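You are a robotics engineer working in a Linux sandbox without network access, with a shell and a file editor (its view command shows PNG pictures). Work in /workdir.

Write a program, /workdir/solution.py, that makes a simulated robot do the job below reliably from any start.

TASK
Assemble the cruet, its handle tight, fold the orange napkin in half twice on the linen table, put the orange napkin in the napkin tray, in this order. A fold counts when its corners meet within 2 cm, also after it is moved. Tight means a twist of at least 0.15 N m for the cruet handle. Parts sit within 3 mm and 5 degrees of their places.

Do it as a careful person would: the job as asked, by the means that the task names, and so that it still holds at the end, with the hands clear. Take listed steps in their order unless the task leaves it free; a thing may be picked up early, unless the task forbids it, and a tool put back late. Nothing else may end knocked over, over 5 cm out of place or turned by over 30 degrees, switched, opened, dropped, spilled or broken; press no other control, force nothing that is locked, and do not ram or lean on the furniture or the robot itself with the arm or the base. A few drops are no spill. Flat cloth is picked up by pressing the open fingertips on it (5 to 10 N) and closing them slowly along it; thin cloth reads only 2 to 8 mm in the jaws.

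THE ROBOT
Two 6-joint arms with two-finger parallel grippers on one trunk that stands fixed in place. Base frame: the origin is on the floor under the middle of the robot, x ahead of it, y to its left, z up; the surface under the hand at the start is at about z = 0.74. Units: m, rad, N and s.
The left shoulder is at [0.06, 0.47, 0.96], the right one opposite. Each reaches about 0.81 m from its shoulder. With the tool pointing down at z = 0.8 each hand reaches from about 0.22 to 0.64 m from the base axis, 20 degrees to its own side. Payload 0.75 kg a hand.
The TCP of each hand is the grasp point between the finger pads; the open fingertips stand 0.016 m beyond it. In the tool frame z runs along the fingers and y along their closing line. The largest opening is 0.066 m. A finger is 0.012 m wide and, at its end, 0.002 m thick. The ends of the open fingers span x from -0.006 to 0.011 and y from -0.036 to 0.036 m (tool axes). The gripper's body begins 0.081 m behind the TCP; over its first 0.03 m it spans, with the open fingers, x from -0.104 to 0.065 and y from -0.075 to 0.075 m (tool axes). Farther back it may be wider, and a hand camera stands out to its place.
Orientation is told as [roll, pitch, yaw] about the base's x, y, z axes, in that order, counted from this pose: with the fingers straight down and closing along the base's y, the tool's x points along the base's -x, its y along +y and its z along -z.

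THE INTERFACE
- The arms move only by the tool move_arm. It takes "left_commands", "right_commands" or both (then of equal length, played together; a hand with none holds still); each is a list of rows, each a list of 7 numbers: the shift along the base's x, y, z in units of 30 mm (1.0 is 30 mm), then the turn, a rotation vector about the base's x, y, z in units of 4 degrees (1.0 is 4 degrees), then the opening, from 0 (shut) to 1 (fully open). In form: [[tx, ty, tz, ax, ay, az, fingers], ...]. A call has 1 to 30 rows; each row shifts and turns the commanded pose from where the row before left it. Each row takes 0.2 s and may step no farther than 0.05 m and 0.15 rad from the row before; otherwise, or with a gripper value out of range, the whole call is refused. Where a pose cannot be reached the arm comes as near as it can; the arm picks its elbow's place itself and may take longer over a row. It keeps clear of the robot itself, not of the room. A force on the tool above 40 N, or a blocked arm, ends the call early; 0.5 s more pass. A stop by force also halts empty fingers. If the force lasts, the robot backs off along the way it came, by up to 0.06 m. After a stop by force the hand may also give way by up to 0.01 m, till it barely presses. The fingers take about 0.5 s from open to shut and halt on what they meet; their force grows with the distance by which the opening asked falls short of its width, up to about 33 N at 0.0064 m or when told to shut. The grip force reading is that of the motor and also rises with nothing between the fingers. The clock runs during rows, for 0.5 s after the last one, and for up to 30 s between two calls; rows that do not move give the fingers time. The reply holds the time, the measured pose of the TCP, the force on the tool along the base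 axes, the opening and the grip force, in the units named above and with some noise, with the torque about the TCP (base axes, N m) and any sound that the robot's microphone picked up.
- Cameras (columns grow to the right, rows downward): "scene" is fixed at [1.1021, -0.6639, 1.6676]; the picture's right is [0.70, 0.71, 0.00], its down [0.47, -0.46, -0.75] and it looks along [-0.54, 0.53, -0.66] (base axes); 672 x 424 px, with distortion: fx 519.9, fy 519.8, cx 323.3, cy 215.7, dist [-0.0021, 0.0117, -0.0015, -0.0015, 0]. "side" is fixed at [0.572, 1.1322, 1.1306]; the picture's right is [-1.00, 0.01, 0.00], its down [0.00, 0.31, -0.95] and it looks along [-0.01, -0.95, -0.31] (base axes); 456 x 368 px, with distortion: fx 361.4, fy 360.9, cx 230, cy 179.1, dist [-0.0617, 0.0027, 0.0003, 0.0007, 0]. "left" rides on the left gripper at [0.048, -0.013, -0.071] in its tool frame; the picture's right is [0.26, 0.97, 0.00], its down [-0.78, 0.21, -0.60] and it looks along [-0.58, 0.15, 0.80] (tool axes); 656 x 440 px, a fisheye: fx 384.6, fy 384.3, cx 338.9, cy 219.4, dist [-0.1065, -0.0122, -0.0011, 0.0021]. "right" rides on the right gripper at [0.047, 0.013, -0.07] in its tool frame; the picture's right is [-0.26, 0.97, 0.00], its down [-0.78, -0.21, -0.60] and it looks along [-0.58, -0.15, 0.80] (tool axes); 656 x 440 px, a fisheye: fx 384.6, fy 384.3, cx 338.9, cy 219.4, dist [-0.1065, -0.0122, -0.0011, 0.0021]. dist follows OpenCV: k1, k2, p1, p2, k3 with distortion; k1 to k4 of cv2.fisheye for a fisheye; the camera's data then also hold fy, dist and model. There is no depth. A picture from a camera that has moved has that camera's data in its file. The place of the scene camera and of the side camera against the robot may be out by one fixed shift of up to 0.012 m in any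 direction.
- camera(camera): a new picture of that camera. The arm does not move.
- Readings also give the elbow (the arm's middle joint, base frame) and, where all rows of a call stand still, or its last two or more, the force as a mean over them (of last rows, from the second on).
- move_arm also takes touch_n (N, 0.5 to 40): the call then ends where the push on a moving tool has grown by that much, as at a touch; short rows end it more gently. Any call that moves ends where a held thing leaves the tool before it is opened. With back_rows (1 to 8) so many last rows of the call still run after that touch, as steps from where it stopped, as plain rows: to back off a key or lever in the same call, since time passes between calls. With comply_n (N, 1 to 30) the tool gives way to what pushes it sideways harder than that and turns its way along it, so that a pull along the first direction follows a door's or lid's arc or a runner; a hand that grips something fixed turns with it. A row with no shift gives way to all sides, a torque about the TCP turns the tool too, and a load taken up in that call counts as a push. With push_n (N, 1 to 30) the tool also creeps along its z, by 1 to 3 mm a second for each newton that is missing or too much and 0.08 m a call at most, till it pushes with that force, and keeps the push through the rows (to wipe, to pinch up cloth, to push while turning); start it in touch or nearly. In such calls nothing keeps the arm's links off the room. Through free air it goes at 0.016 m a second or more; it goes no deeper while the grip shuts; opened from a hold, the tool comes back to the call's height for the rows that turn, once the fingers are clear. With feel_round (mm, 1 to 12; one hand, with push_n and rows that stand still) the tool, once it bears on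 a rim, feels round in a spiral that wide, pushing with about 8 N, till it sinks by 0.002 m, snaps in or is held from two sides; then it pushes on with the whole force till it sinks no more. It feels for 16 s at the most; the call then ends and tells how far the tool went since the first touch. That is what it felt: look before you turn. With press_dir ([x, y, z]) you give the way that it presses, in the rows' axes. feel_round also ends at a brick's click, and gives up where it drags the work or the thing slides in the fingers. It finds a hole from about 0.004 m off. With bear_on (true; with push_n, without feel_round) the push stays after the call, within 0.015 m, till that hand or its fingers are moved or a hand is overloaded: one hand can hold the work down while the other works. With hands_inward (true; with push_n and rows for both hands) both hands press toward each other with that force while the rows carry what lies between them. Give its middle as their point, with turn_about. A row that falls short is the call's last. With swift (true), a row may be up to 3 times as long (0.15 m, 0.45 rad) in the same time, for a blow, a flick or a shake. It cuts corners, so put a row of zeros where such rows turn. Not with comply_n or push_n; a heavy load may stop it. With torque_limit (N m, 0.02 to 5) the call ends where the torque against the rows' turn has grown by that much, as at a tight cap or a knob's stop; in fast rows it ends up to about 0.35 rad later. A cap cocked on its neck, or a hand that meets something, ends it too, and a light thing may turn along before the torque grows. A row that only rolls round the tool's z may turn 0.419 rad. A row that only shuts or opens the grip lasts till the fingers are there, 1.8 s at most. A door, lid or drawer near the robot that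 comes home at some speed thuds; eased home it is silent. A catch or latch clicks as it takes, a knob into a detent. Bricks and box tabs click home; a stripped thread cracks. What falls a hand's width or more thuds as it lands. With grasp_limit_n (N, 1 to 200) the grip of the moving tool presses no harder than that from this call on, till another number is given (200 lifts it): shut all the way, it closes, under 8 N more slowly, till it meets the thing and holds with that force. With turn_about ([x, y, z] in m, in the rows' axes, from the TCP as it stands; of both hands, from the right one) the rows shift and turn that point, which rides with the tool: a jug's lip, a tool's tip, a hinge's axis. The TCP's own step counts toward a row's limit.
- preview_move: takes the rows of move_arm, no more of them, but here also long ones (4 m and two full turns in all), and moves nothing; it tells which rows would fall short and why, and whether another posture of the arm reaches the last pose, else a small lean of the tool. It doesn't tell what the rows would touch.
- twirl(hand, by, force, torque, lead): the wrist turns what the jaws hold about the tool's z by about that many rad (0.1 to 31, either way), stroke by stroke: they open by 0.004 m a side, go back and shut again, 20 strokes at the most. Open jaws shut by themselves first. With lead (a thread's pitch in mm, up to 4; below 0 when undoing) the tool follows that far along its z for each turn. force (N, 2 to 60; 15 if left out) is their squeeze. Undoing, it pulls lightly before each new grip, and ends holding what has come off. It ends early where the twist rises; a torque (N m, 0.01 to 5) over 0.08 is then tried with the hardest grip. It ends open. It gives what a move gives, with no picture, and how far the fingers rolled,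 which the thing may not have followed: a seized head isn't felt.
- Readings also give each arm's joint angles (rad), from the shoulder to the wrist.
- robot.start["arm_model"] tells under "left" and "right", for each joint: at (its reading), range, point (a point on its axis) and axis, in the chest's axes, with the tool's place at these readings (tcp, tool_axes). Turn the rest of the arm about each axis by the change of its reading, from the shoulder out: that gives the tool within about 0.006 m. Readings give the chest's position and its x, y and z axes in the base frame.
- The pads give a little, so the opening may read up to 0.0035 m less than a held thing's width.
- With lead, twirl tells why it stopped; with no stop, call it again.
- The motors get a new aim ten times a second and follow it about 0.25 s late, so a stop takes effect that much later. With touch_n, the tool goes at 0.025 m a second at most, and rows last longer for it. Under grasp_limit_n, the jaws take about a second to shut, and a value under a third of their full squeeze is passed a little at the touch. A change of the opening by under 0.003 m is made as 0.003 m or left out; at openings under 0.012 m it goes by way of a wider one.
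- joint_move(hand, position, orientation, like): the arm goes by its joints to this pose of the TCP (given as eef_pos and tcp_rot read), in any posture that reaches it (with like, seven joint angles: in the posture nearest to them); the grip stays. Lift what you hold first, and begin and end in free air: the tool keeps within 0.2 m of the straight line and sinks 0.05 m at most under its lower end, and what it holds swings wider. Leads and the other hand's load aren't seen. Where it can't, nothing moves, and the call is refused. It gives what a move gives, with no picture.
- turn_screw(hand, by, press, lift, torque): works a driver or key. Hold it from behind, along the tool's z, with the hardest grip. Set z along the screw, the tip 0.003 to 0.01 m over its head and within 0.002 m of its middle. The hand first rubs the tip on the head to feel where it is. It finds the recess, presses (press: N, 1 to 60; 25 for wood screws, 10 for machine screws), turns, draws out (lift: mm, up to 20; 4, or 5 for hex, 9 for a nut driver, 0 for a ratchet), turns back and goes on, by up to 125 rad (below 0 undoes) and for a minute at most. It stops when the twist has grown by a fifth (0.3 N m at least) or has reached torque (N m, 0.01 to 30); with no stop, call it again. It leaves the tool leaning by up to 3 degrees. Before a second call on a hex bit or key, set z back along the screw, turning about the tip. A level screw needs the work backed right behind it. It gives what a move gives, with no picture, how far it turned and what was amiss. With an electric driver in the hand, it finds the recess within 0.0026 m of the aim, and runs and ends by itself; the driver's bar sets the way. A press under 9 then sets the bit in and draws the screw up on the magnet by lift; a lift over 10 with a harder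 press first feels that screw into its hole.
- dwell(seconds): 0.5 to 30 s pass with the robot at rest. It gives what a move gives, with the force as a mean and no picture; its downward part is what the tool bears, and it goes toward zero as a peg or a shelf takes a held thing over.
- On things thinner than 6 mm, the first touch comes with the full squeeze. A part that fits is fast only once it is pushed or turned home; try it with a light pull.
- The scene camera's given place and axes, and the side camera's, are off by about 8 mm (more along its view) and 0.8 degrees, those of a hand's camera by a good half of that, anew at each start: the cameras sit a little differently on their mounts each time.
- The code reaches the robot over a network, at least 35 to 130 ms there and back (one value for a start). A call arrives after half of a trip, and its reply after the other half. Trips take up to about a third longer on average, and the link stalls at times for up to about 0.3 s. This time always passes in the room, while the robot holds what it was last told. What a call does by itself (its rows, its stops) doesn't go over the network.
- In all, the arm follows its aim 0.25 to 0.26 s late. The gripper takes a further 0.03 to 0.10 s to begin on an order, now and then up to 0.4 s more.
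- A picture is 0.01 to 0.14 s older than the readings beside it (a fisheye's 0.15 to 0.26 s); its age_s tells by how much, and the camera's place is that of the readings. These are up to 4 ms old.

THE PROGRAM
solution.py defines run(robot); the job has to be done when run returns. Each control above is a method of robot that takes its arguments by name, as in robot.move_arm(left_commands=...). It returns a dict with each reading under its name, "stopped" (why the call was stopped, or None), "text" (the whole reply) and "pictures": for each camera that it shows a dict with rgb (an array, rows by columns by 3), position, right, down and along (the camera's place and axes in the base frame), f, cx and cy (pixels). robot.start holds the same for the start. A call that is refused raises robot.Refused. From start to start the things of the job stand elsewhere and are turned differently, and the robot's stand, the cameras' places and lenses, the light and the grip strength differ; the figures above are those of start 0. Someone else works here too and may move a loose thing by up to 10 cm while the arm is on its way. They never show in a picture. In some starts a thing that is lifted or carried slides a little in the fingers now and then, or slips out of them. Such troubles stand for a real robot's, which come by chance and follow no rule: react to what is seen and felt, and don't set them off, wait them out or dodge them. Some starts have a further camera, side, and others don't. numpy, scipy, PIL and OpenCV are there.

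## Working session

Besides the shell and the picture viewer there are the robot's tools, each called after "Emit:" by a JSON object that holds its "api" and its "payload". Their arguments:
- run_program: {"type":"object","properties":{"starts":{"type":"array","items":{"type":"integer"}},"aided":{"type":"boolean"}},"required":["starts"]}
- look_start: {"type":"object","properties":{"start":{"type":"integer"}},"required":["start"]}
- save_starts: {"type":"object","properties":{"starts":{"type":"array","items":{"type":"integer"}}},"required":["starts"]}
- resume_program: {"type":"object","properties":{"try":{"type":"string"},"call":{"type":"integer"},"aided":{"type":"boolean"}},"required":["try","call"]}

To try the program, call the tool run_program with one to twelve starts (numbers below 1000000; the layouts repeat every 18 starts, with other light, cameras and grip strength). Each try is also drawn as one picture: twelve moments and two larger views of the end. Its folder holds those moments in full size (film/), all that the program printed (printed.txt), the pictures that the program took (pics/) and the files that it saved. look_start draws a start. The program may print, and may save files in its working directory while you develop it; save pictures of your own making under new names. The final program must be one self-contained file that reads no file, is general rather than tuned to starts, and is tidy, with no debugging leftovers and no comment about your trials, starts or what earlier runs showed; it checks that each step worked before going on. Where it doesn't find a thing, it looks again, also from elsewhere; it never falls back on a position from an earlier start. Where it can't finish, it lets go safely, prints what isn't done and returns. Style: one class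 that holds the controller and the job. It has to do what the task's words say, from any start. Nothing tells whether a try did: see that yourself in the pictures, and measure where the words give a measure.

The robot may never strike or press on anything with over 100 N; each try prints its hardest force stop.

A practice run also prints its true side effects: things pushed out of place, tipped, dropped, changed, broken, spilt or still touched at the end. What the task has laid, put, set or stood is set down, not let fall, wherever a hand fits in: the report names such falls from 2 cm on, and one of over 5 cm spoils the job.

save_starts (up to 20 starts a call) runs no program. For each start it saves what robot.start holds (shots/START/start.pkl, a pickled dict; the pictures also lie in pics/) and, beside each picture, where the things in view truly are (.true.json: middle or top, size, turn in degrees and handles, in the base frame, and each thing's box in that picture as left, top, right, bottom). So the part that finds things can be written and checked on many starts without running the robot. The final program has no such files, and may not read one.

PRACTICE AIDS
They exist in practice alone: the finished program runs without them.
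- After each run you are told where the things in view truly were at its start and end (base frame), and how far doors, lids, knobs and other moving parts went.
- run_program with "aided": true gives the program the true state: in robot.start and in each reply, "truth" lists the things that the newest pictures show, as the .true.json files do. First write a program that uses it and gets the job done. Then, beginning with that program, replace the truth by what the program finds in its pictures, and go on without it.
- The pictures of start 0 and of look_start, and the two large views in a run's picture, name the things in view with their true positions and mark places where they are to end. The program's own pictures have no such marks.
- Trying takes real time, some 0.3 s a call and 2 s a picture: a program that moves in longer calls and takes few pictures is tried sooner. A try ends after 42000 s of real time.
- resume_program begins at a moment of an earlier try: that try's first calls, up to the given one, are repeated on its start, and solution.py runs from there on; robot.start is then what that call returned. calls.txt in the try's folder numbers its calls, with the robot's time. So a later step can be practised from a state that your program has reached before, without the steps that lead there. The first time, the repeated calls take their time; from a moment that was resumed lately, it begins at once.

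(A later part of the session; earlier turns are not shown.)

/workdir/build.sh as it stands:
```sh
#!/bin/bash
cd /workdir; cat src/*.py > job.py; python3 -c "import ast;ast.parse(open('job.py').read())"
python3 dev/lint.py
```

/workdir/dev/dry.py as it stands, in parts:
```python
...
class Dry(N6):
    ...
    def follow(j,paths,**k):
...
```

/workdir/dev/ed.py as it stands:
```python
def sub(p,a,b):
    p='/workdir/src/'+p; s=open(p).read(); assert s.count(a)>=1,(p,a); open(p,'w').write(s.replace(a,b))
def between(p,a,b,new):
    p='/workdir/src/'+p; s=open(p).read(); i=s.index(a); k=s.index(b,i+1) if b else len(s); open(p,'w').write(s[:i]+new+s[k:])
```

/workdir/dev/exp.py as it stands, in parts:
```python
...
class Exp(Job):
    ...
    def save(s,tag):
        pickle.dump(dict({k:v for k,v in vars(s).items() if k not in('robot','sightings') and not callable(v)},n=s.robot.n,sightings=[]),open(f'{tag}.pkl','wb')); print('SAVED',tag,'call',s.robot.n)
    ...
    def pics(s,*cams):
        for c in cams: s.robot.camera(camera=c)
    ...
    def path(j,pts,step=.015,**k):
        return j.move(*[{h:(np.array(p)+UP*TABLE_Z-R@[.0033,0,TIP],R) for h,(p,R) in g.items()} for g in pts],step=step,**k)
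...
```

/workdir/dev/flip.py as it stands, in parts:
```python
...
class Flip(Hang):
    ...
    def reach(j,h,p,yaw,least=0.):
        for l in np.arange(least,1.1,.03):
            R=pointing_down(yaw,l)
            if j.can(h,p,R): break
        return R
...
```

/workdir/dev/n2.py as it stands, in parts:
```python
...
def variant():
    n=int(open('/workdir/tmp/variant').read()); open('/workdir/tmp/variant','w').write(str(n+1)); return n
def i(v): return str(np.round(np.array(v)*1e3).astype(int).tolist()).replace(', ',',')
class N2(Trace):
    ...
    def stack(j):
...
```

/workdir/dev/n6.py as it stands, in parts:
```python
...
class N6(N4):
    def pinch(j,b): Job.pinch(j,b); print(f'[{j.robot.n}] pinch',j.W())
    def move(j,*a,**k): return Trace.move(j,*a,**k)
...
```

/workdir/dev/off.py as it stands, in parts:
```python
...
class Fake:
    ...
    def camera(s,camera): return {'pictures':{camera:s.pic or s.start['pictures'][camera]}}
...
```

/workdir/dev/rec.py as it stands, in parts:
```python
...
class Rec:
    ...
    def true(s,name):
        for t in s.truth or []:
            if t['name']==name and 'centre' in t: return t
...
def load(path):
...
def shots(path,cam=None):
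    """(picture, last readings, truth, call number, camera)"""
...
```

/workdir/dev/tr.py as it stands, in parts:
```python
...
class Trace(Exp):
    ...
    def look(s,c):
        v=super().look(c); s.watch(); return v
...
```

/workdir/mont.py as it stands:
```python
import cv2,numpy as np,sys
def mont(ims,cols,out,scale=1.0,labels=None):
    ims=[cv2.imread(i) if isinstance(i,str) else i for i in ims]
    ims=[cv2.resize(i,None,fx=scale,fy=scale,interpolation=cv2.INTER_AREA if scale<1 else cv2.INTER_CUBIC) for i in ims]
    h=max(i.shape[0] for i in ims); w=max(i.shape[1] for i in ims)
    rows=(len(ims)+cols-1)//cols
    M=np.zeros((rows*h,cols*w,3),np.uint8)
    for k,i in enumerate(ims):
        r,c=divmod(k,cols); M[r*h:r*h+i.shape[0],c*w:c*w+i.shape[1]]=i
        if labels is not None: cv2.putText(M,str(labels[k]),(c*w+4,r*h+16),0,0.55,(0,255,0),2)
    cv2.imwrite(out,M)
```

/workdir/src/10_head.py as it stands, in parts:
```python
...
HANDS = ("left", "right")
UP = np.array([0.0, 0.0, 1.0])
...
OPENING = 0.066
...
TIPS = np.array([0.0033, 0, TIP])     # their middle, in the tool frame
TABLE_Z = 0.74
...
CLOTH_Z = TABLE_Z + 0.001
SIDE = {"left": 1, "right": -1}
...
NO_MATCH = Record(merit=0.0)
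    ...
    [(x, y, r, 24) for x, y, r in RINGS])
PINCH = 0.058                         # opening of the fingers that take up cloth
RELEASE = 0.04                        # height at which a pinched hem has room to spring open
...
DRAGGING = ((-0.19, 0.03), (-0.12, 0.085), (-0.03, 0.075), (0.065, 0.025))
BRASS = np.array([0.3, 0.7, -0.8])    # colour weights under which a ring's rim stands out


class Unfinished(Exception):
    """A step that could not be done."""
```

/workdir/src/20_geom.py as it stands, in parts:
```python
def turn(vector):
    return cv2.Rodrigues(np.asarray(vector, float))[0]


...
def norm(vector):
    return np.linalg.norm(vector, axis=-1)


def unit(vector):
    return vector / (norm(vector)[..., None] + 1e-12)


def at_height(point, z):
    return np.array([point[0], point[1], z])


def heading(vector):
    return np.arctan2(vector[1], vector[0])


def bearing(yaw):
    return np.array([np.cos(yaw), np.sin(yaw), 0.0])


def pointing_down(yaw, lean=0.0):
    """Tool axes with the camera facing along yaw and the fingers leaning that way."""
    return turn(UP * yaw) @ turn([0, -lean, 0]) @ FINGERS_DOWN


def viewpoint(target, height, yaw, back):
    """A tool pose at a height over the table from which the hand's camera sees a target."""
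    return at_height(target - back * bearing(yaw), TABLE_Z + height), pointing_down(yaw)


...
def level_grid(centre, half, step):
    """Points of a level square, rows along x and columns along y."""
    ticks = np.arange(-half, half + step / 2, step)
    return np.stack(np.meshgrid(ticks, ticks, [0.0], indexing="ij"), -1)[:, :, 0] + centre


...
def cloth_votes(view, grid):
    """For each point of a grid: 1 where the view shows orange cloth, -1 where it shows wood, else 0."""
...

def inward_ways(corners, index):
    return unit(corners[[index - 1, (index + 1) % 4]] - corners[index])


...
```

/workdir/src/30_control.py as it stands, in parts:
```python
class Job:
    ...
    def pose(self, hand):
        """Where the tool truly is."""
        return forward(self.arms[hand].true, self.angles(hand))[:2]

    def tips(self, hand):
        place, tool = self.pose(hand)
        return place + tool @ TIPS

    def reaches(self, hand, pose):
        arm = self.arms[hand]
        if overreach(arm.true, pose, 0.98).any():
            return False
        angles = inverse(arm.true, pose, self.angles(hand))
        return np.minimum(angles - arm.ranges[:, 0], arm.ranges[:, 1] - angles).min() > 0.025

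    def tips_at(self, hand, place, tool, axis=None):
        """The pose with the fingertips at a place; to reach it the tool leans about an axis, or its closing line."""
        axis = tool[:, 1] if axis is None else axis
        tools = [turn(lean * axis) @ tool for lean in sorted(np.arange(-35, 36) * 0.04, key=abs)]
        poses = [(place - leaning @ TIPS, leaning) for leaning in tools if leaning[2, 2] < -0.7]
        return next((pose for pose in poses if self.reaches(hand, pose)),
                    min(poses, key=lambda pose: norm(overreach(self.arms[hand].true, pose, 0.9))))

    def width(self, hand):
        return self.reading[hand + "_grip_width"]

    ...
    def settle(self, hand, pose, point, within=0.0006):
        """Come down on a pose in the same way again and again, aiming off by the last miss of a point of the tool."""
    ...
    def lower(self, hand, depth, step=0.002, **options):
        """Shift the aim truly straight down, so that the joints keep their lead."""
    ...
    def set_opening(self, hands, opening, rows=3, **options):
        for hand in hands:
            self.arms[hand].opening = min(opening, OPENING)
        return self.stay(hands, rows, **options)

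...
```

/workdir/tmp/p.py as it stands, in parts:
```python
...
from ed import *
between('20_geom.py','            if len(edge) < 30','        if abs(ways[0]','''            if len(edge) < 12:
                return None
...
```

View /workdir/start0/pics/000_scene.png

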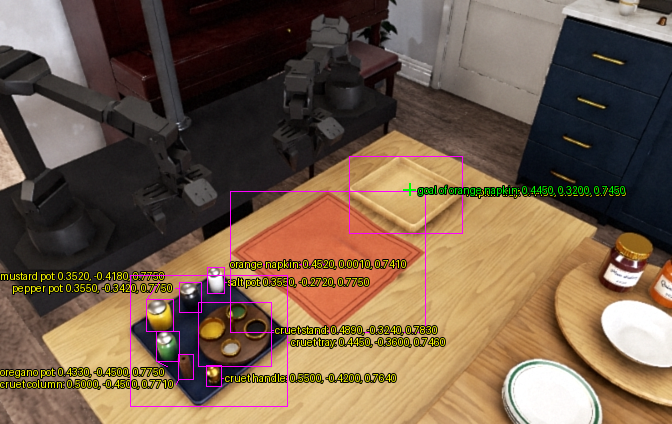

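```bash
cd /workdir; for r in 085 086 089 090 091; do echo == $r; cat runs/${r}_start0/out.txt | cut -c1-220; done; ls runs/091_start0 runs/091_start0/film; cat tmp/o.sh tmp/last.py
```

```text
== 085
[43] start [[338,180,1],[340,-178,1],[688,-167,1],[655,187,1]] w[150,154] l[298,241,230] r[299,-242,224]
[49] nip w[18,154]
[54] half [[313,143,1],[331,-136,1],[684,-168,1],[658,187,1]] w[18,554] l[362,1,53] r[371,-52,26]
[57] end [[313,143,1],[339,-145,20],[684,-168,1],[658,187,1]] w[18,554] l[362,1,53] r[371,-111,25]
   in right 1[19,1,-29]
SAVED one call 59
[64] tent [[305,144,1],[393,-154,152],[676,-177,1],[658,178,1]] w[658,14] l[350,101,100] r[386,-136,121]
[67] before [[297,119,1],[394,-153,152],[675,-178,1],[649,176,1]] w[658,14] l[368,-88,30] r[386,-136,121]
[70] in [[301,94,1],[397,-156,152],[673,-180,1],[648,176,1]] w[658,14] l[401,-86,30] r[390,-139,121]
[73] most [[303,144,1],[396,-156,152],[673,-180,1],[648,175,1]] w[658,14] l[371,74,31] r[390,-139,121]
[76] end [[315,149,28],[397,-156,152],[673,-180,1],[649,175,1]] w[658,14] l[352,133,30] r[390,-139,121]
[79] shut [[310,146,27],[397,-156,152],[673,-180,1],[649,175,1]] w[14,14] l[328,134,6] r[390,-139,121]
   in right 1[18,-2,-31]
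   in left 0[13,2,-28]
SAVED two call 79
== 086
[81] hang [[348,144,381],[347,-195,377],[347,-202,20],[341,151,24]] w[14,14] l[339,133,352] r[342,-173,349]
[84] over [[466,145,158],[464,-196,157],[345,-199,1],[357,151,1]] w[14,14] l[466,133,130] r[466,-174,130]
[88] low [[394,144,73],[384,-203,72],[345,-199,1],[357,151,1]] w[14,14] l[407,128,51] r[397,-179,53]
[90] down [[369,143,29],[357,-202,25],[345,-199,1],[357,152,1]] w[14,14] l[382,126,10] r[373,-177,8]
   in right 1[21,2,-27]
   in left 0[13,1,-26]
[94] off [[351,145,1],[348,-203,1],[344,-200,1],[357,152,1]] w[203,197] l[351,138,87] r[339,-183,86]
[95] ## fold1 0-3[-9,0,0] 1-2[0,-5,0] gaps [9,5] top 16
SAVED fold1 call 99
== 089
  !! [82] bread plate (1050.0 -45.0 824.0) -> (1050.0 -45.0 809.0) 0.0 tilt 0
  !! [83] bread plate (1050.0 -45.0 809.0) -> (1050.0 -45.0 824.0) 0.0 tilt 0
  !! [83] bread plate (1050.0 -45.0 824.0) -> (1050.0 -45.0 809.0) 0.0 tilt 0
[84] over [[361,68,152],[654,-104,147],[614,-197,1],[308,-23,1]] w[14,14] l[373,77,127] r[645,-74,127]
[88] low [[332,2,73],[629,-175,69],[615,-199,1],[308,-23,1]] w[14,14] l[345,9,48] r[617,-148,48]
[93] ## fold1 0-3[-18,-19,0] 1-2[3,-8,0] gaps [26,9] top 15
SAVED fold1 call 93
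[94] start [[310,-49,1],[623,-202,1],[615,-199,1],[308,-23,1]] w[403,400] l[296,241,228] r[300,-240,228]
[103] pinch w[74,400]
[107] before [[301,-56,1],[625,-195,1],[616,-192,1],[300,-31,1]] w[74,600] l[380,40,69] r[342,27,25]
[110] end [[305,-66,21],[625,-194,1],[616,-191,1],[308,-53,29]] w[74,600] l[380,40,69] r[350,-38,28]
[112] shut [[310,-64,31],[619,-193,1],[615,-190,1],[309,-49,31]] w[74,19] l[380,41,69] r[332,-38,8]
   in right 0[26,-1,-32] 3[11,0,-33]
SAVED held2 call 112
== 090
[116] up [[240,-86,170],[462,-88,1],[458,-87,1],[238,-69,180]] w[22,19] l[256,61,159] r[236,-49,150]
-0.07762150873739342
[120] low [[427,-101,68],[460,-88,1],[456,-87,1],[430,-85,78]] w[24,19] l[419,49,65] r[409,-63,54]
[120] low t 169.2  L [0.417 0.059 0.818] F[-8.8, 6.3, 2.4] w0.0024 g12.9 R [ 0.418 -0.067  0.807] F[-14.8, -7.8, 3.4] w0.0019 g33.2
[0.682 0.651 1.538 0.746 0.711 2.506] [ 0.596  0.967  1.022  0.726  1.396 -0.961]
SAVED low2 call 120
[122] down [[442,-102,37],[460,-88,1],[456,-87,1],[442,-86,47]] w[22,19] l[435,47,28] r[427,-65,20]
   in right 0[24,-9,-35] 3[6,-4,-37]
[125] A open [[442,-103,36],[460,-88,1],[456,-87,1],[442,-86,47]] w[502,19] l[438,47,28] r[427,-65,20]
[128] open [[477,-101,14],[478,-85,1],[473,-84,0],[477,-89,20]] w[502,448] l[438,47,28] r[447,-62,14]
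  ** [130] out of reach, approached as far as the arm can: row 5 (row 5: joint 6 at its end (1 is at the shoulder); short left hand out of reach, approached as far as the arm can: row 5 (row 5: joint 6 at its end (1 is a
[131] ## fold2 0-3[-8,-7,-2] 1-2[3,-4,1] 3-2[-2,-11,3] gaps [10,5,12,18,20,8] top 22
SAVED fold2 call 131
== 091
[138] found [[476,-102],[486,88],[330,110],[294,-56]] size [203,195] yaw 168 fill 0.89 err [4,174,241,180]
SAVED found call 138
[146] pinch w[86,451]
[147] ## pinched 0-3[-8,-8,-1] 1-2[2,-4,1] 3-2[-3,-10,2] gaps [11,4,10,19,21,8] top 31
SAVED pinched call 147
[149] ## drag 0-3[-5,-12,-1] 1-2[2,-4,1] 3-2[-6,-5,2] gaps [13,4,8,19,21,8] top 62
[151] ## drag 0-3[-9,-14,-1] 1-2[0,-4,1] 3-2[-8,2,2] gaps [17,4,9,19,21,10] top 87
[153] ## drag 0-3[-15,-8,-1] 1-2[-3,-4,1] 3-2[-5,9,2] gaps [17,5,10,18,21,13] top 97
[155] ## drag 0-3[-21,-1,-2] 1-2[-4,-3,1] 3-2[3,10,3] gaps [21,5,11,18,20,15] top 100
[157] ## drag 0-3[-21,-3,-7] 1-2[-4,-3,0] 3-2[5,11,7] gaps [23,5,14,17,18,18] top 91
[159] ## drag 0-3[-20,-6,-1] 1-2[-3,-3,1] 3-2[5,14,3] gaps [21,4,15,16,17,18] top 40
[164] end [[355,213,8],[371,215,7],[371,219,6],[364,232,9]] w[602,451] l[301,240,230] r[300,-240,231]
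[164] ## end 0-3[-20,-6,-1] 1-2[-3,-3,1] 3-2[5,14,3] gaps [21,4,15,16,17,18] top 31
[0.445, 0.32, 0.755]
runs/091_start0:
calls.txt
film
film.png
found.pkl
log.pkl
out.txt
pics
pinched.pkl
printed.txt
solution.py

runs/091_start0/film:
00_160s.png
01_169s.png
02_179s.png
03_189s.png
04_190s.png
05_207s.png
06_209s.png
07_214s.png
08_216s.png
09_219s.png
10_227s.png
11_227s.png
#!/bin/bash
cd /workdir; for r in "$@"; do for d in runs/${r}*; do echo "== $d"; cat $d/out.txt | sed 's/np.float64//g;s/F\[[^]]*\] //g;s/\.0\b//g' | grep -v "!!.*orange\|bread\|^SAVED\|^calib 1\|^calib 0.9" | sed "s/ hand out of reach, approached as far as the arm can/ OOR/" | cut -c1-150; done; done
import sys,glob,cv2,os; sys.path[:0]=['/workdir','/workdir/dev']
from mont import mont; from rec import *
# usage: last.py cols scale N x,y,z:half runs...   last N pictures; fixed cameras zoomed on the point
ims=[];L=[]; p,half=sys.argv[4].split(':'); p=np.array(list(map(float,p.split(','))))/1000+[0,0,.74]; half=float(half)/1000
for r in sys.argv[5:]:
    for s in [s for s in shots(glob.glob('/workdir/runs/'+r+'*')[0]) if s['n']][-int(sys.argv[3]):]:
        q=s['pic']; im=(255*(q['rgb'][...,::-1]/255)**.85).astype('uint8')
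        if s['cam'] in('scene','side'):
            d=p-q['position']; z=d@q['along']; u=q['cx']+q['f']*(d@q['right'])/z; v=q['cy']+q['f']*(d@q['down'])/z; k=328/(q['f']*half/z)
            im=cv2.warpAffine(im,np.array([[k,0,328-k*u],[0,k,220-k*v]]),(656,440),flags=cv2.INTER_CUBIC)
        ims.append(im); L.append(f"{r} {s['n']} {s['cam']}")
mont(ims,int(sys.argv[1]),'/workdir/tmp/m.png',float(sys.argv[2]),L)
```

```bash
cd /workdir; python3 - <<'EOF'
import json,glob,numpy as np
for s in range(18):
    f=glob.glob(f'shots/{s}/pics/*scene*.true.json')
    if not f: continue
    d=json.load(open(f[0])); d=d if isinstance(d,list) else d.get('things',d)
    for t in d:
        if t['name']=='orange napkin':
            C=np.array(t['own_corners']); v=C[0]-C[1]
            print(s,(C[:2,:2]*1000).round().astype(int).tolist(),(C.mean(0)[:2]*1000).round(),round(np.degrees(np.arctan2(v[1],v[0]))-90),end=' | ')
EOF
echo; cat dev/dry.py tmp/d1.py; cat tmp/whole.py; cat src/45_survey.py | head -30; cat tmp/pick.py; grep -c . runs/085_start0/calls.txt; python3 - <<'EOF'
import sys; sys.path[:0]=['/workdir','/workdir/dev']
from rec import *
for r in ('085','089','090'): print(r,[(s['n'],s['cam'][0]) for s in shots(f'/workdir/runs/{r}_start0') if s['cam'] in('left','right') and s['n']])
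EOF
```

```text
0 [[273, 178], [278, -178]] [451.   1.] 1 | 1 [[259, 160], [232, -195]] [420. -33.] -4 | 2 [[285, 139], [283, -217]] [460. -42.] 0 | 3 [[253, 156], [235, -199]] [419. -32.] -3 | 4 [[210, 126], [270, -225]] [414. -21.] 10 | 5 [[296, 140], [313, -215]] [480. -31.] 3 | 6 [[324, 155], [350, -200]] [512. -11.] 4 | 7 [[323, 189], [314, -167]] [494.   5.] -1 | 8 [[296, 134], [296, -222]] [472. -46.] 0 | 9 [[314, 132], [338, -223]] [501. -36.] 4 | 10 [[222, 154], [206, -201]] [390. -33.] -3 | 11 [[311, 183], [280, -171]] [471. -11.] -5 | 12 [[323, 186], [307, -169]] [491.  -1.] -3 | 13 [[197, 131], [252, -220]] [398. -19.] 9 | 14 [[241, 151], [223, -205]] [407. -38.] -3 | 15 [[242, 166], [259, -190]] [426.  -6.] 3 | 16 [[286, 169], [304, -187]] [471.  -2.] 3 | 17 [[283, 142], [272, -214]] [453. -43.] -2 | 
"""offline kinematic check"""
from n6 import *
BOX=np.array([(x,y,z) for x in (-.104,-.07,-.035,0,.035,.065) for y in np.linspace(-.075,.075,7) for z in(-.081,-.111) if abs(x)<.04 or abs(y)<.03]+[(0,0,z) for z in(.016,-.02,-.05)])
class Dry(N6):
    def __init__(j,state='080*/ahead'):
        vars(j).update(pickle.load(open(glob.glob('/workdir/runs/'+state+'.pkl')[0],'rb'))); j.robot=Record(n=0)
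        for h in HANDS: j.arms[h].true=j.arms[h].read; j.arms[h].ranges=np.array([[-3.054,3.054],[-1.815,1.2217],[.035,3.107],[-3.054,3.054],[-1.83,2.199],[-3.054,3.054]])
        j.q={h:j.arms[h].read.rest.copy() for h in HANDS}; j.quiet=True; j.tag=''; j.stand_back(); j.quiet=False
    def angles(j,h): return j.q[h]
    def follow(j,paths,**k):
        S={h:[] for h in paths}; gap=9
        for r in range(max(map(len,paths.values()))):
            for h,p in paths.items():
                a=j.arms[h]; q=j.q[h]=inverse(a.true,p[r],j.q[h]); B=p[r][0]+BOX@p[r][1].T; m=np.minimum(q-a.ranges[:,0],a.ranges[:,1]-q)
                tray=np.linalg.norm(np.maximum(0,np.abs(B-[.445,.32,.74])-[.118,.118,.03]),axis=1).min(); cr=np.hypot(np.maximum(0,np.linalg.norm(B[:,:2]-[.489,-.324],axis=1)-.077),np.maximum(0,B[:,2]-.83)).min()
                S[h].append((q[4],m.min(),m.argmin(),norm(overreach(a.true,p[r],.98)),B[:,0].min(),B[:-3,2].min()-.74,tray,cr))
            A,B=[j.pose(h)[0]+BOX@j.pose(h)[1].T for h in HANDS]; gap=min(gap,np.linalg.norm(A[:,None]-B,axis=2).min())
        if not j.quiet:
            for h,s in S.items():
                s=np.array(s); print(f'{j.tag:8s}{h[0]} q5 {s[:,0].min():5.2f} lim {s[:,1].min():5.2f}(j{int(s[s[:,1].argmin(),2])}) over {s[:,3].max()*1e3:3.0f} x {s[:,4].min()*1e3:3.0f} z {s[:,5].min()*1e3:3.0f} tray {s[:,6].min()*1e3:3.0f} cruet {s[:,7].min()*1e3:3.0f} gap {gap*1e3:3.0f}',j.q[h][3:].round(1))
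import sys; sys.path[:0]=['/workdir/dev']
from dry import *
j=Dry(); P=lambda x,y,z:np.array([x,y,.74+z]); X=.37
def go(tag,**g): j.tag=tag; j.move({{'l':'left','r':'right'}[h]:p for h,p in g.items()})
go('nip',l=j.tips_at('left',P(X+.012,0,0),pointing_down(0)))
go('tent',l=j.tips_at('left',P(X+.02,0,.06),turn([-.4,0,0])@pointing_down(0)))
go('app',r=j.spade('right',P(X-.02,-.1,.08),.2,.055)); go('in',r=j.spade('right',P(X-.02,-.04,.004),.2,.055)); go('end',r=j.spade('right',P(X,-.115,.004),.2,.055)); go('shut',r=j.spade('right',P(X,-.115,.004),.2))
go('away',l=j.tips_at('left',P(X,.05,.13),pointing_down(-.5)))
go('tent2',r=j.spade('right',P(X+.03,-.125,.12),.2,pitch=0),l=j.spade('left',P(X-.03,.05,.08),0,.066,roll=.6))
go('in',l=j.spade('left',P(X-.02,-.09,.008),0,.066,roll=.6)); go('end',l=j.spade('left',P(X-.012,.12,.004),0,.066)); go('shut',l=j.spade('left',P(X-.012,.12,.004),0))
for x,z,p in ((X+.05,.1,.4),(.36,.37,0),(.39,.3,.2),(.52,.16,.2),(.42,.09,.7),(.35,.004,.78)):
    go(f'lay',**{h[0]:j.spade(h,P(x,.16*SIDE[h],z),-.2*SIDE[h],pitch=p) for h in HANDS})
import sys; sys.path[:0]=['/workdir/dev']
from n4 import *
def run(robot):
    j=N4(robot); j.survey(); j.save('survey')
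    try: j.fold_napkin(); j.put_napkin_away()
    except Unfinished as e: print(e)
    def find_stand(self, spread):
        """Look for the cruet stand from where the right hand is, then from above the right half of the table."""
        for spot in (None, (0.42, -0.35), (0.3, -0.25), (0.3, -0.5), (0.55, -0.45), (0.52, -0.2)):
            if spot:
                self.move({"right": (at_height(spot, TABLE_Z + 0.27), FINGERS_DOWN)}, step=0.04)
            view = self.look("right")
            fit = self.search_stand(view, view.place + 0.13 * bearing(heading(view.axes[:, 2])), spread)
            if fit.support > 0.6:
                return fit
        raise Unfinished("the cruet stand is not to be seen")

    def sight_marks(self, camera, stand, corners):
        """Take a picture and note the napkin's corners and the stand's rings in it."""
        view, marks = self.look(camera), {}
        for index, corner in enumerate(corners):
            corner = cloth_corner(view, corner, inward_ways(corners, index), 0.07)
            if corner is not None:
                marks[index] = corner
        if norm(view.place - stand) < 0.33:
            fit = self.search_stand(view, stand, ROUGH)
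            if fit.support > 0.6 and fit.count > 250:
                for name in POTS:
                    ray = fit.place + fit.axes @ at_height(PARTS[name].seat, RING_Z) - view.place
                    marks[name] = view.place + ray * (TRAY_Z + RING_Z - view.place[2]) / ray[2]
        self.note_marks(view, marks)

    def survey(self):
        """Look at the stand and the napkin from several sides, to learn where the hands and cameras truly are."""
        for hand in HANDS:
            self.reset_aim(hand)
import sys,glob,cv2,os; sys.path[:0]=['/workdir','/workdir/dev']
from mont import mont; from rec import *
# usage: pick.py cols scale run:call,call ...
ims=[]; L=[]
for a in sys.argv[3:]:
    r,cs=a.split(':'); d=glob.glob('/workdir/runs/'+r+'*')[0]; S={s['n']:s for s in shots(d)}
    for c in cs.split(','): s=S[int(c)]; ims.append(cv2.resize(s['pic']['rgb'][...,::-1].copy(),(656,440))); L.append(f"{r} {c} {s['cam']}")
mont(ims,int(sys.argv[1]),'/workdir/tmp/m.png',float(sys.argv[2]),L)
79
085 [(53, 'r'), (56, 'r'), (63, 'l'), (66, 'l'), (69, 'l'), (72, 'l'), (75, 'l'), (78, 'l')]
089 [(86, 'l'), (87, 'r'), (96, 'l'), (106, 'r'), (109, 'r')]
090 [(114, 'l'), (115, 'r'), (118, 'l'), (119, 'r'), (124, 'l'), (127, 'r')]
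```

```bash
cd /workdir; python3 tmp/pick.py 3 .55 085:53,63,72 089:86,87,96,106 090:114,115,118,119,127
```

```text
(no output)
```

View /workdir/tmp/m.png

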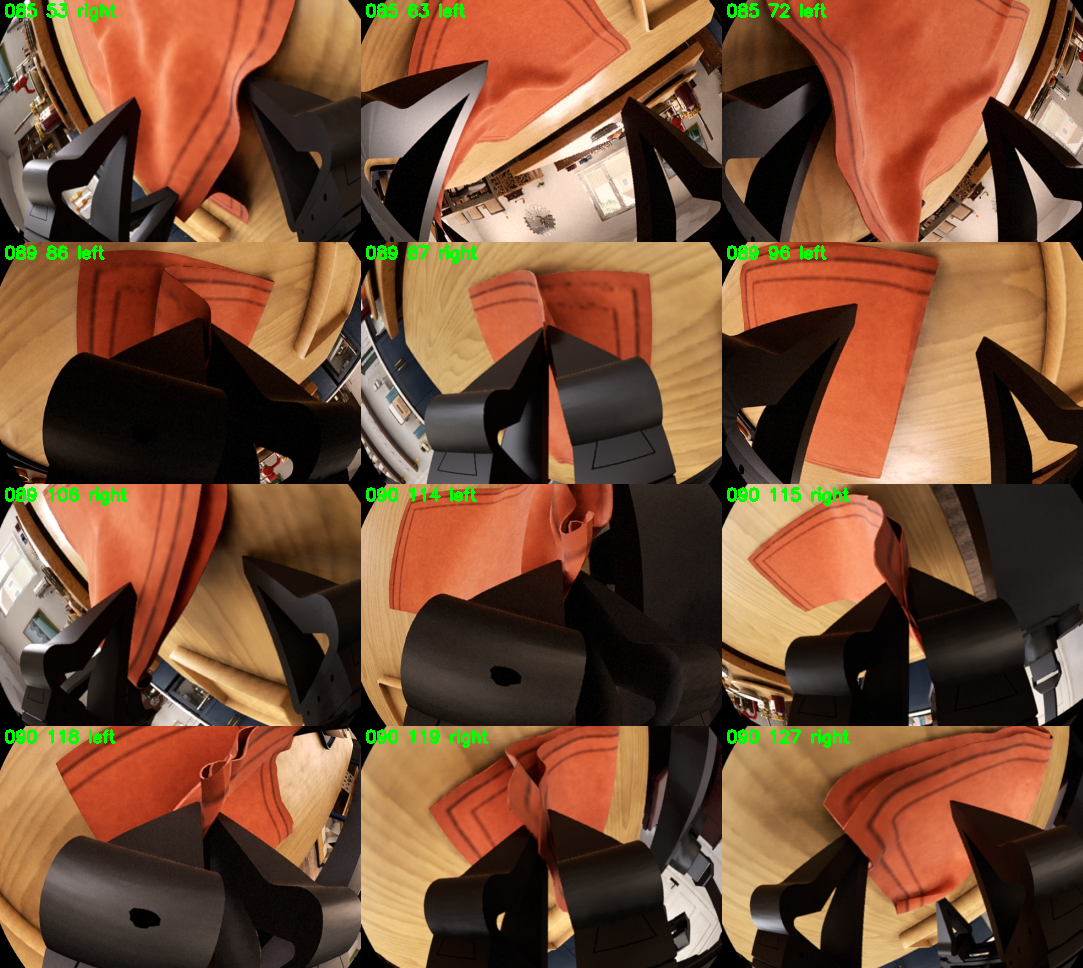

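```bash
cd /workdir; cp src/70_napkin.py tmp/70_old.py; cp dev/n4.py tmp/n4_old.py
cat > src/70_napkin.py <<'EOF'

    # ---- Taking hold of cloth ----

    def press(self, hand, pose):
        """Go down from a pose until the fingertips press with about 7 N; returns the place that they are kept from."""
        self.settle(hand, pose, TIPS, 0.0015)
        level, depth = self.tips(hand)[2], 0.012
        for _ in range(4):
            self.lower(hand, depth, step=0.004)
            level -= depth
            depth = 0.0045 - (self.tips(hand)[2] - level)
            if depth < 0.0008:
                break
        return at_height(self.tips(hand), level)

    def outward(self, hand, place):
        return bearing(heading(place - self.arms[hand].true.points[0]))

    def pinch(self, hand, poses, openings, give=0.0):
        """Press the fingertips down from the first pose and shut them slowly, along the others."""
        (place, tool), self.arms[hand].opening = poses[0], openings[0]
        self.move(*[{hand: (place + rise * UP, tool)} for rise in (0.06, 0.005)], step=0.02)
        shift = self.press(hand, poses[0]) - place - tool @ TIPS + give - 0.003 * self.outward(hand, place)
        self.follow({hand: [(place + shift, tool) for place, tool in poses]}, rest=5, openings=openings)
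        return self.holds_cloth([hand])

    def nip(self, hand, spot, yaw):
        """Pinch up a pleat that runs along yaw."""
        return self.pinch(hand, [self.tips_at(hand, spot + 0.009 * UP, pointing_down(yaw))] * 7, np.linspace(0.044, 0, 7))

    def scoop(self, hand, spot, yaw):
        """Take up an edge on the left of yaw: one finger rests on a spot while the other sweeps the edge up to it."""
        openings = np.linspace(0.058, 0, 9)
        poses = [self.tips_at(hand, off(Record(origin=spot, yaw=yaw), 0, opening / 2, 0.01),
                              turn(-tilt * bearing(yaw)) @ pointing_down(yaw))
                 for opening, tilt in zip(openings, np.linspace(0.02, 0.07, 9))]
        return self.pinch(hand, poses, openings, 0.003 * bearing(yaw - np.pi / 2))

    def spade_pose(self, hand, spot, yaw, opening, roll):
        """The pose with the fingers slanting along yaw, one above the other, and the lower one's tip at a spot."""
        tool = pitched(hand, yaw, 0.78) @ turn(-SIDE[hand] * roll * UP)
        return spot + (opening / 2 + 0.002) * SIDE[hand] * tool[:, 1] - tool @ TIPS, tool

    def take_corner(self, hand, corner, raised, style):
        """Slip the lower finger under a hem near its raised point, slide it to the corner and shut the hand there."""
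        inboard, self.arms[hand].opening = -SIDE[hand], style.opening

        def at(ahead, aside, height, roll=0.0, opening=style.opening):
            return self.spade_pose(hand, off(corner, ahead, inboard * aside, height), corner.yaw + inboard * style.slant,
                                   opening, roll)

        self.move({hand: at(-0.01, -0.1 * style.slant, 0.075)})
        seen = fit_edges([self.look(hand)], corner, [(0, 0.04 * inboard), (0, 0), (0.06, 0)][::inboard], 0.05, 0.5)
        if not seen:
            return False
        corner = Record(origin=seen.origin, yaw=heading(raised - seen.origin) - inboard * np.pi / 2)
        entry = norm((raised - seen.origin)[:2]) - style.gap
        self.move({hand: at(-0.027, entry - 0.015, 0.025, style.roll)}, {hand: at(-0.027, entry, style.height, style.roll)})
        self.move({hand: at(0.018, entry, style.height, style.roll)}, {hand: at(0.018, entry - 0.04, 0.004, style.roll / 3)},
                  {hand: at(*style.grip, 0.004)}, step=0.01)
        openings = np.linspace(style.opening, 0, 7)
        self.follow({hand: [at(*style.grip, 0.004, 0.0, opening) for opening in openings]}, rest=5, openings=openings)
        return self.holds_cloth([hand])

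    def holding(self, hand, spot, tool):
        """The pose with the fingertips at a spot, leaning away from the shoulder as far as it takes to reach."""
        axis = np.cross(self.outward(hand, spot), UP)
        poses = [(spot - leaning @ TIPS, leaning) for leaning in (turn(lean * axis) @ tool for lean in np.arange(0, 1.1, 0.03))]
        return next((pose for pose in poses if self.reaches(hand, pose)), poses[-1])

    def holds_cloth(self, hands):
        return all(0.0011 < self.width(hand) < 0.014 for hand in hands)

    def drop_flaps(self, poses, way):
        """Open the hands with the fingers on the cloth's side at rest, so that the held corners fall flat that way."""
        openings = np.linspace(0, 0.04, 4)
        self.follow({hand: [(place + opening / 2 * at_height(tool[:, 1] * np.sign(tool[:, 1] @ way), abs(tool[2, 1])), tool)
                            for opening in openings] for hand, (place, tool) in poses.items()}, rest=3, openings=openings)

    def lift_off(self, hands, shift=0.0):
        self.move(*[{hand: self.holding(hand, self.tips(hand) + shift + rise * UP, self.pose(hand)[1]) for hand in hands}
                    for rise in (0.005, 0.08)], step=0.015)

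    def let_go(self, hands):
        self.set_opening(hands, 0.06)
        self.lift_off(hands)

    # ---- Folding the napkin ----

    def slide_napkin(self, hem):
        """Slide the open napkin under the fingertips until its near hem lies where both hands can slip under it."""
        def at(hand, frame, height):
            spot = off(frame, 0.21, 0.12 * SIDE[hand], height)
            return self.tips_at(hand, spot, pointing_down(heading(self.outward(hand, spot))))

        self.set_opening(HANDS, 0.015, rows=1)
        self.move(*[{hand: at(hand, hem, height) for hand in HANDS} for height in (0.1, 0.02)])
        shift, spin = OPEN_HEM.origin - hem.origin, OPEN_HEM.yaw - hem.yaw
        frames = [Record(origin=hem.origin + t * shift, yaw=hem.yaw + t * spin) for t in np.linspace(0, 1, 20)]
        levels = {hand: self.press(hand, at(hand, hem, 0.01))[2] - TABLE_Z for hand in HANDS}
        self.follow({hand: [at(hand, frame, levels[hand]) for frame in frames] for hand in HANDS})
        self.lift_off(HANDS)

    def take_hem(self, hem):
        """Take the near hem by its corners: each hand in turn raises it for the other."""
        way = bearing(hem.yaw)
        if not self.nip("left", off(hem, 0.012), hem.yaw):
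            return False
        self.move({"left": self.holding("left", off(hem, 0.02, 0, 0.051), turn(-0.4 * way) @ pointing_down(hem.yaw))}, step=0.015)
        if not self.take_corner("right", Record(origin=off(hem, -0.01, -0.137), yaw=hem.yaw), off(hem, 0.008), UNDER_PLEAT):
            return False
        self.let_go(["left"])
        top = at_height(self.tips("right") + [0.03, -0.02, 0], TABLE_Z + 0.12)
        self.move({"right": self.holding("right", top, pitched("right", hem.yaw + 0.3, 0)),
                   "left": self.spade_pose("left", off(hem, -0.01, 0.08, 0.08), hem.yaw, OPENING, 0.6)})
        return self.take_corner("left", Record(origin=off(hem, -0.02, 0.14), yaw=hem.yaw), top, UNDER_CORNER)

    def hem_poses(self, hem, ahead, height, pitch=0.0):
        """Poses that hold the hem by its corners, ahead of the line on which it is to lie."""
        return {hand: self.holding(hand, off(hem, ahead, SIDE[hand] * SPAN / 2, height),
                                   pitched(hand, hem.yaw - SIDE[hand] * TOE_IN, pitch)) for hand in HANDS}

    def lower_hem(self, hem):
        """The hem that lies on the table under the hands."""
        views = [self.look(camera) for camera in ("scene", *HANDS)]
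        return fit_edges(views, hem, [(0.05, HALF), (0, HALF), (0, -HALF), (0.05, -HALF)], 0.06, 0.15) or hem

    def hang(self):
        hem = Record(origin=OPEN_HEM.origin, yaw=0.0)
        self.move(self.hem_poses(hem, 0.05, 0.13), self.hem_poses(hem, 0.09, 0.35), self.hem_poses(FOLDED_HEM, 0, 0.35),
                  step=0.02, rest=10)

    def lay_folded(self):
        """Lay the lower half of the hanging napkin down and bring the upper half back over it."""
        hem = FOLDED_HEM
        for index, leg in enumerate(LAYING):
            hem = self.lower_hem(hem) if index else hem
            self.move(*[self.hem_poses(hem, *point) for point in leg], step=0.012)
        self.drop_flaps(self.hem_poses(hem, *LAYING[-1][-1]), -bearing(hem.yaw))
        self.lift_off(HANDS, -0.012 * bearing(hem.yaw))

    def take_end(self, strip):
        """Take the folded strip's near end: the left hand scoops up its fold and raises it for the right."""
        way = bearing(strip.yaw)
        fold, pair = [Record(origin=corner, yaw=strip.yaw) for corner in strip.corners[:2]]
        self.move({"left": self.tips_at("left", off(fold, 0.01, -0.016, 0.07), pointing_down(strip.yaw))}, step=0.035)
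        fold = fit_edges([self.look("left")], fold, [(0.1, 0), (0, 0), (0, -0.08)], 0.04, 0.2)
        if not fold or not self.scoop("left", off(fold, 0.02, -0.045), fold.yaw):
            return None
        span = (self.tips("left") - pair.origin) @ np.cross(UP, way)
        self.move({"left": self.holding("left", off(pair, 0.025, span - 0.03, 0.066), turn(-0.55 * way) @ pointing_down(strip.yaw))},
                  step=0.015)
        return span if self.take_corner("right", pair, off(pair, 0.003, span - 0.03), UNDER_FOLD) else None

    def end_poses(self, pair, span, ahead, height, pitch, roll):
        """Poses that hold the strip's end, ahead of the corners on which it is to lie."""
        way = bearing(pair.yaw)
        return {"right": self.holding("right", off(pair, ahead, 0.028, height), pitched("right", pair.yaw, pitch, 0.4)),
                "left": self.holding("left", off(pair, ahead, span + 0.006, height + 0.008),
                                     turn(-0.55 * way) @ pointing_down(pair.yaw + roll))}

    def lower_pair(self, pair, radius):
        """The two corners that lie on the table at the strip's far end."""
        views = [self.look(camera) for camera in ("scene", *HANDS)]
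        return fit_edges(views, pair, [(-0.08, 0), (0, 0), (0, 0.16)], radius, 4 * radius) or pair

    def flip_end(self, strip, span):
        """Draw the strip within reach by its near end and turn that end over onto the far one."""
        start = Record(origin=self.tips("right") - 0.028 * bearing(strip.yaw + np.pi / 2), yaw=strip.yaw)
        yaw = heading(strip.corners[2] - DRAWN_IN)
        pair = Record(origin=DRAWN_IN + 0.225 * bearing(yaw), yaw=yaw)
        self.move(self.end_poses(start, span, -0.02, 0.08, 0.3, 0.6), self.end_poses(pair, span, -0.225, 0.15, -0.1, 1.5), step=0.012)
        for leg, radius in zip(FLIPPING, (0.07, 0.03)):
            pair = self.lower_pair(pair, radius)
            self.move(*[self.end_poses(pair, span, *point) for point in leg], step=0.012)
        self.set_opening(["left"], 0.05)
        self.drop_flaps({"right": self.end_poses(pair, span, *FLIPPING[-1][-1])["right"]}, bearing(pair.yaw))
        self.lift_off(HANDS)
        self.move({"left": self.holding("left", off(pair, -0.15, 0.2, 0.2), pointing_down(0.5))}, step=0.04)
        return pair

    def near_hem(self):
        napkin = self.find_napkin()
        return Record(origin=napkin.corners[:2].mean(0), yaw=heading(napkin.corners[0] - napkin.corners[1]) - np.pi / 2)

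    def first_fold(self):
        hem = self.near_hem()
        if norm(hem.origin - OPEN_HEM.origin) > 0.015 or abs(hem.yaw) > 0.05:
            self.slide_napkin(hem)
            hem = self.near_hem()
        if not self.take_hem(hem):
            raise Unfinished("the napkin's corners could not be taken up")
        self.hang()
        self.lay_folded()

    def second_fold(self):
        strip = self.find_napkin(FOLDED_HEM.yaw - np.pi / 2)
        span = self.take_end(strip)
        if not span:
            raise Unfinished("the folded napkin's end could not be taken up")
        self.flip_end(strip, span)

    # ---- Putting the napkin away ----
EOF
python3 - <<'EOF'
import sys; sys.path[:0]=['dev']
from ed import *
s=open('src/10_head.py').read()
a=s.index('PINCH = 0.058'); b=s.index('BRASS =')
s=s[:a]+s[b:]
s=s.replace('''under which a ring's rim stands out
''','''under which a ring's rim stands out

HALF = 0.177                          # of the napkin's side
SPAN = 0.316                          # between the fingertips that hold its hem
TOE_IN = 0.0
RIM, RIM_Z = 0.23, TABLE_Z + 0.03     # the napkin tray's rim

# Where the arms reach well: the middle of the open napkin's near hem and of the folded one's, each facing
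# into the cloth, and the point to which the strip's end is drawn before it is turned over.
OPEN_HEM = Record(origin=np.array([0.352, -0.01, CLOTH_Z]), yaw=0.0)
FOLDED_HEM = Record(origin=np.array([0.448, -0.1, CLOTH_Z]), yaw=0.97)
DRAWN_IN = np.array([0.235, -0.05, CLOTH_Z])

# Ways to slip under a raised hem: the jaws' opening, their slant and roll, how high and how far from the raised
# point the lower finger enters, and how far from the corner's two edges it grips.
UNDER_PLEAT = Record(opening=0.055, slant=0.25, roll=0.0, height=0.004, gap=0.028, grip=(0.02, 0.018))
UNDER_CORNER = Record(opening=0.066, slant=0.1, roll=0.6, height=0.008, gap=0.067, grip=(0.02, 0.018))
UNDER_FOLD = Record(opening=0.06, slant=0.5, roll=0.3, height=0.005, gap=0.038, grip=(0.022, 0.024))

# Paths of the fingertips (ahead, height, pitch and the left hand's roll), with a look before each new leg.
LAYING = (((0.03, 0.28, 0), (0.07, 0.245, 0), (0.13, 0.18, 0.1)),
          ((0.175, 0.125, 0.2), (0.125, 0.09, 0.5), (0.065, 0.035, 0.5)),
          ((0.031, 0.012, 0.25),))
FLIPPING = (((-0.16, 0.14, -0.4, 1.8), (-0.08, 0.095, -0.6, 2.2), (-0.05, 0.055, -0.6, 2.4)),
            ((-0.032, 0.018, -0.4, 2.4),))
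''')
open('src/10_head.py','w').write(s)
sub('20_geom.py','''def viewpoint(''','''def pitched(hand, yaw, pitch, lean=0.0):
    """Tool axes that close along yaw, with the fingers pitched that way and the camera facing the other hand."""
    return turn(-pitch * bearing(yaw + np.pi / 2)) @ pointing_down(yaw - SIDE[hand] * np.pi / 2, lean)


def off(frame, ahead, left=0.0, height=CLOTH_Z - TABLE_Z):
    """The point so far ahead and to the left of a frame's origin, at a height over the table."""
    return at_height(frame.origin + turn(UP * frame.yaw) @ [ahead, left, 0], TABLE_Z + height)


def viewpoint(''')
sub('20_geom.py','''def inward_ways(''','''def cloth_slopes(view, grid):
    """On a grid, vectors up to 1 long that point from wood into cloth where the view shows the two meet."""
    votes = cloth_votes(view, grid)
    cloth, wood = [cv2.GaussianBlur(np.float32(votes * sign > 0), (0, 0), 2) for sign in (1, -1)]
    return unit(np.stack(np.gradient(cloth - wood), -1)) * 4 * (cloth * wood)[..., None]


def fit_edges(views, frame, path, radius, swing):
    """Shift and turn a frame until a path in it has the cloth on its left and wood on its right; None if it hasn't."""
    step, best, path = 0.0015, NO_MATCH, np.array(path)
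    runs = [np.linspace(start, end, int(norm(end - start) / 0.005) + 1)[1:-1] for start, end in zip(path, path[1:])]
    points = np.vstack(runs)
    normals = np.vstack([np.tile(unit(run[1] - run[0]) @ [[0, 1], [-1, 0]], (len(run), 1)) for run in runs])
    grid = level_grid(at_height(frame.origin, CLOTH_Z), step * np.ceil((radius + norm(path).max()) / step + 2), step)
    slopes = sum(cloth_slopes(view, grid) * (0.3 / (0.1 + norm(grid - view.place)))[..., None] for view in views)
    shifts = level_grid(np.zeros(3), step * round(radius / step), step)
    for yaw in frame.yaw + np.linspace(-swing, swing, 41):
        spin = turn(UP * yaw)[:2, :2]
        cells = np.round(points @ spin.T / step).astype(int) + (len(grid) - len(shifts)) // 2
        merits = np.mean([slopes[x:x + len(shifts), y:y + len(shifts)] @ normal
                          for (x, y), normal in zip(cells, normals @ spin.T)], 0) - 0.3 * norm(shifts)
        if merits.max() > best.merit:
            best = Record(merit=merits.max(), yaw=yaw, origin=frame.origin + shifts.reshape(-1, 3)[merits.argmax()])
    return best if best.merit > 0.25 else None


def inward_ways(''')
EOF
cat > dev/n4.py <<'EOF'
"""tracing on top of the napkin pipeline"""
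from tr import *
import os,job
del Exp.tips
def variant():
    n=int(open('/workdir/tmp/variant').read()); open('/workdir/tmp/variant','w').write(str(n+1)); return n
def i(v): return str(np.round(np.array(v)*1e3).astype(int).tolist()).replace(', ',',')
def rel(f,p): return (p-at_height(f.origin,0))@turn(UP*f.yaw)
_fit=job.fit_edges
class N4(Trace):
    stage=0; limit=.035; busy=('orange napkin',)
    def __init__(j,robot,state=None):
        super().__init__(robot,state)
        for h in HANDS: j.arms[h].ranges=np.array([[-3.054,3.054],[-1.815,1.2217],[.035,3.107],[-3.054,3.054],[-1.83,2.199],[-3.054,3.054]])
        def fit(views,frame,path,*a):
            r=_fit(views,frame,path,*a); C=j.T(False)[0]
            if not r: print(f'[{j.robot.n}] NO FIT',i(rel(frame,C))); return r
            K=np.array(path)[1:-1]; Q=rel(r,C)
            print(f'[{j.robot.n}] fit {r.merit:.2f} moved',i(rel(frame,r.origin)[:2]),i(r.yaw-frame.yaw),'true',*[f'{k}'+i(Q[k,:2]-p) for p in K for k in range(4) if norm(Q[k]-[*p,0])<.03]); j.frame=r
            return r
        job.fit_edges=fit
    def watch(j):
        j.busy=tuple(set(j.busy)|{'orange napkin'}); super().watch()
    def T(j,new=True):
        if new: j.robot.camera(camera='scene')
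        t=j.robot.true('orange napkin')
        return (np.array(t['own_corners'])-UP*.74,t['top_z']-.74) if t else (np.zeros((4,3)),0)
    def W(j): return 'w'+i([j.width(h)*10 for h in HANDS])
    def state(j,l,yaw=None,new=True):
        C,top=j.T(new); M=turn(UP*(j.frame.yaw if yaw is None else yaw))[:,:2]
        pairs=((0,3),(1,2)) if j.stage<2 else ((3,2),(0,2),(1,2),(0,3),(0,1),(3,1)); g=max(norm(C[a]-C[b]) for a,b in pairs)
        print(f'[{j.robot.n}] ##',l,*[f'{a}-{b}'+i((C[a]-C[b])@M) for a,b in pairs[:3]],'z',i(C[:,2]),'gap',i(g),'top',i(top))
        return g
    def C(j,l,*cams):
        j.pics(*cams); C,top=j.T(); print(f'[{j.robot.n}]',l,i(C),j.W(),*[h[0]+i(j.tips(h)-UP*.74) for h in HANDS]); return C+UP*.74
    def held_at(j,hand,new=False):
        C=j.T(new)[0]+UP*.74; return hand[0]+' '+' '.join(f'{k}'+i((C[k]-j.tips(hand))@j.pose(hand)[1]) for k in range(4) if norm(C[k]-j.tips(hand))<.07 and C[k,2]>.746)
    def find_napkin(j,*a,**k):
        n=super().find_napkin(*a,**k); C=j.T(False)[0]
        print(f'[{j.robot.n}] found',i(n.corners[:,:2]),'size',i(n.size),'yaw',round(n.yaw,2),'fill',round(n.area/n.size.prod(),2),'err',i([e for e in (norm((C-c)[:,:2]).min() for c in n.corners) if e<.06])); return n
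    def find_tray(j):
        t=super().find_tray(); T=j.robot.true('napkin tray'); print(f'[{j.robot.n}] tray',round(t.merit,2),i(t.middle),round(np.degrees(t.yaw)),T and (i(T['centre']),T['yaw'])); return t
    def pinch(j,*a):
        r=super().pinch(*a); print(f'[{j.robot.n}] pinch',j.W()); return r
    def take_corner(j,hand,*a):
        r=super().take_corner(hand,*a); print(f'[{j.robot.n}] corner',r,j.W(),j.held_at(hand,True)); return r
    def take_hem(j,hem):
        j.hem=hem; j.save('take'); return super().take_hem(hem)
    def hang(j):
        j.save('two'); super().hang(); j.save('hang')
    def drop_flaps(j,poses,way):
        j.T(); print(f'[{j.robot.n}] drop',j.W(),*[j.held_at(h)+' at'+i(rel(j.frame,j.tips(h))-UP*.74) for h in poses]); super().drop_flaps(poses,way)
    def lay_folded(j,*a):
        r=super().lay_folded(*a); j.stage=1; j.state('fold1'); j.save('fold1'); return r
    def flip_end(j,*a):
        j.args=a; j.save('held2'); r=j.pair=super().flip_end(*a); j.stage=2; j.state('fold2'); j.save('fold2'); return r
EOF
./build.sh; sed -i 's/from n6 import/from n4 import/; s/Dry(N6)/Dry(N4)/' dev/dry.py
cat > solution.py <<'EOF'
import sys; sys.path[:0]=['/workdir/dev']
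from n4 import *
def run(robot):
    j=N4(robot,'079_start0/survey')
    try: j.first_fold(); j.second_fold(); j.find_napkin(j.pair.yaw)
    except Unfinished as e: print(e)
EOF
```

```text
(no output)
```

Emit:
{"api": "resume_program", "payload": {"try": "079_start0", "call": 25, "aided": true}}

```text
start 0: the program ran to its end; ended at 187 s after 94 calls; force stops 0; side effects: none; picture: runs/093_start0/film.png
truly, at the start (base frame, m): salt pot middle [0.355, -0.272, 0.775], turned -90.0 degrees; pepper pot middle [0.355, -0.342, 0.775], turned -90.0 degrees; oregano pot middle [0.433, -0.45, 0.775], turned -90.0 degrees; mustard pot middle [0.352, -0.418, 0.775], turned -90.0 degrees; cruet column middle [0.5, -0.45, 0.771], turned -90.0 degrees; cruet handle middle [0.55, -0.42, 0.764], turned -90.0 degrees; orange napkin middle [0.452, 0.001, 0.741], its own corners [[0.273, 0.178, 0.741], [0.278, -0.178, 0.741], [0.629, -0.172, 0.741], [0.625, 0.174, 0.741]], 98% lying open; linen table top [0.545, -0.02, 0.74], turned -90.0 degrees; napkin tray top [0.445, 0.32, 0.745], turned -90.0 degrees; cruet tray middle [0.445, -0.36, 0.746], turned -90.0 degrees; cruet stand middle [0.489, -0.324, 0.783], turned -90.0 degrees; napkin tray middle [0.445, 0.32, 0.755], turned -90.0 degrees
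truly, at the end (base frame, m): salt pot middle [0.355, -0.272, 0.775], turned -90.0 degrees; pepper pot middle [0.355, -0.342, 0.775], turned -90.0 degrees; oregano pot middle [0.433, -0.45, 0.775], turned -90.0 degrees; mustard pot middle [0.352, -0.418, 0.775], turned -90.0 degrees; cruet column middle [0.5, -0.45, 0.771], turned -90.0 degrees; cruet handle middle [0.55, -0.42, 0.764], turned -90.0 degrees; orange napkin middle [0.417, -0.018, 0.744], its own corners [[0.476, -0.122, 0.741], [0.461, -0.119, 0.741], [0.462, -0.128, 0.741], [0.457, -0.139, 0.741]], 27% lying open; linen table top [0.545, -0.02, 0.74], turned -90.0 degrees; napkin tray top [0.445, 0.32, 0.745], turned -90.0 degrees; napkin tray middle [0.445, 0.32, 0.755], turned -90.0 degrees; cruet tray middle [0.445, -0.36, 0.746], turned -90.0 degrees; cruet stand middle [0.489, -0.324, 0.783], turned -90.0 degrees
```

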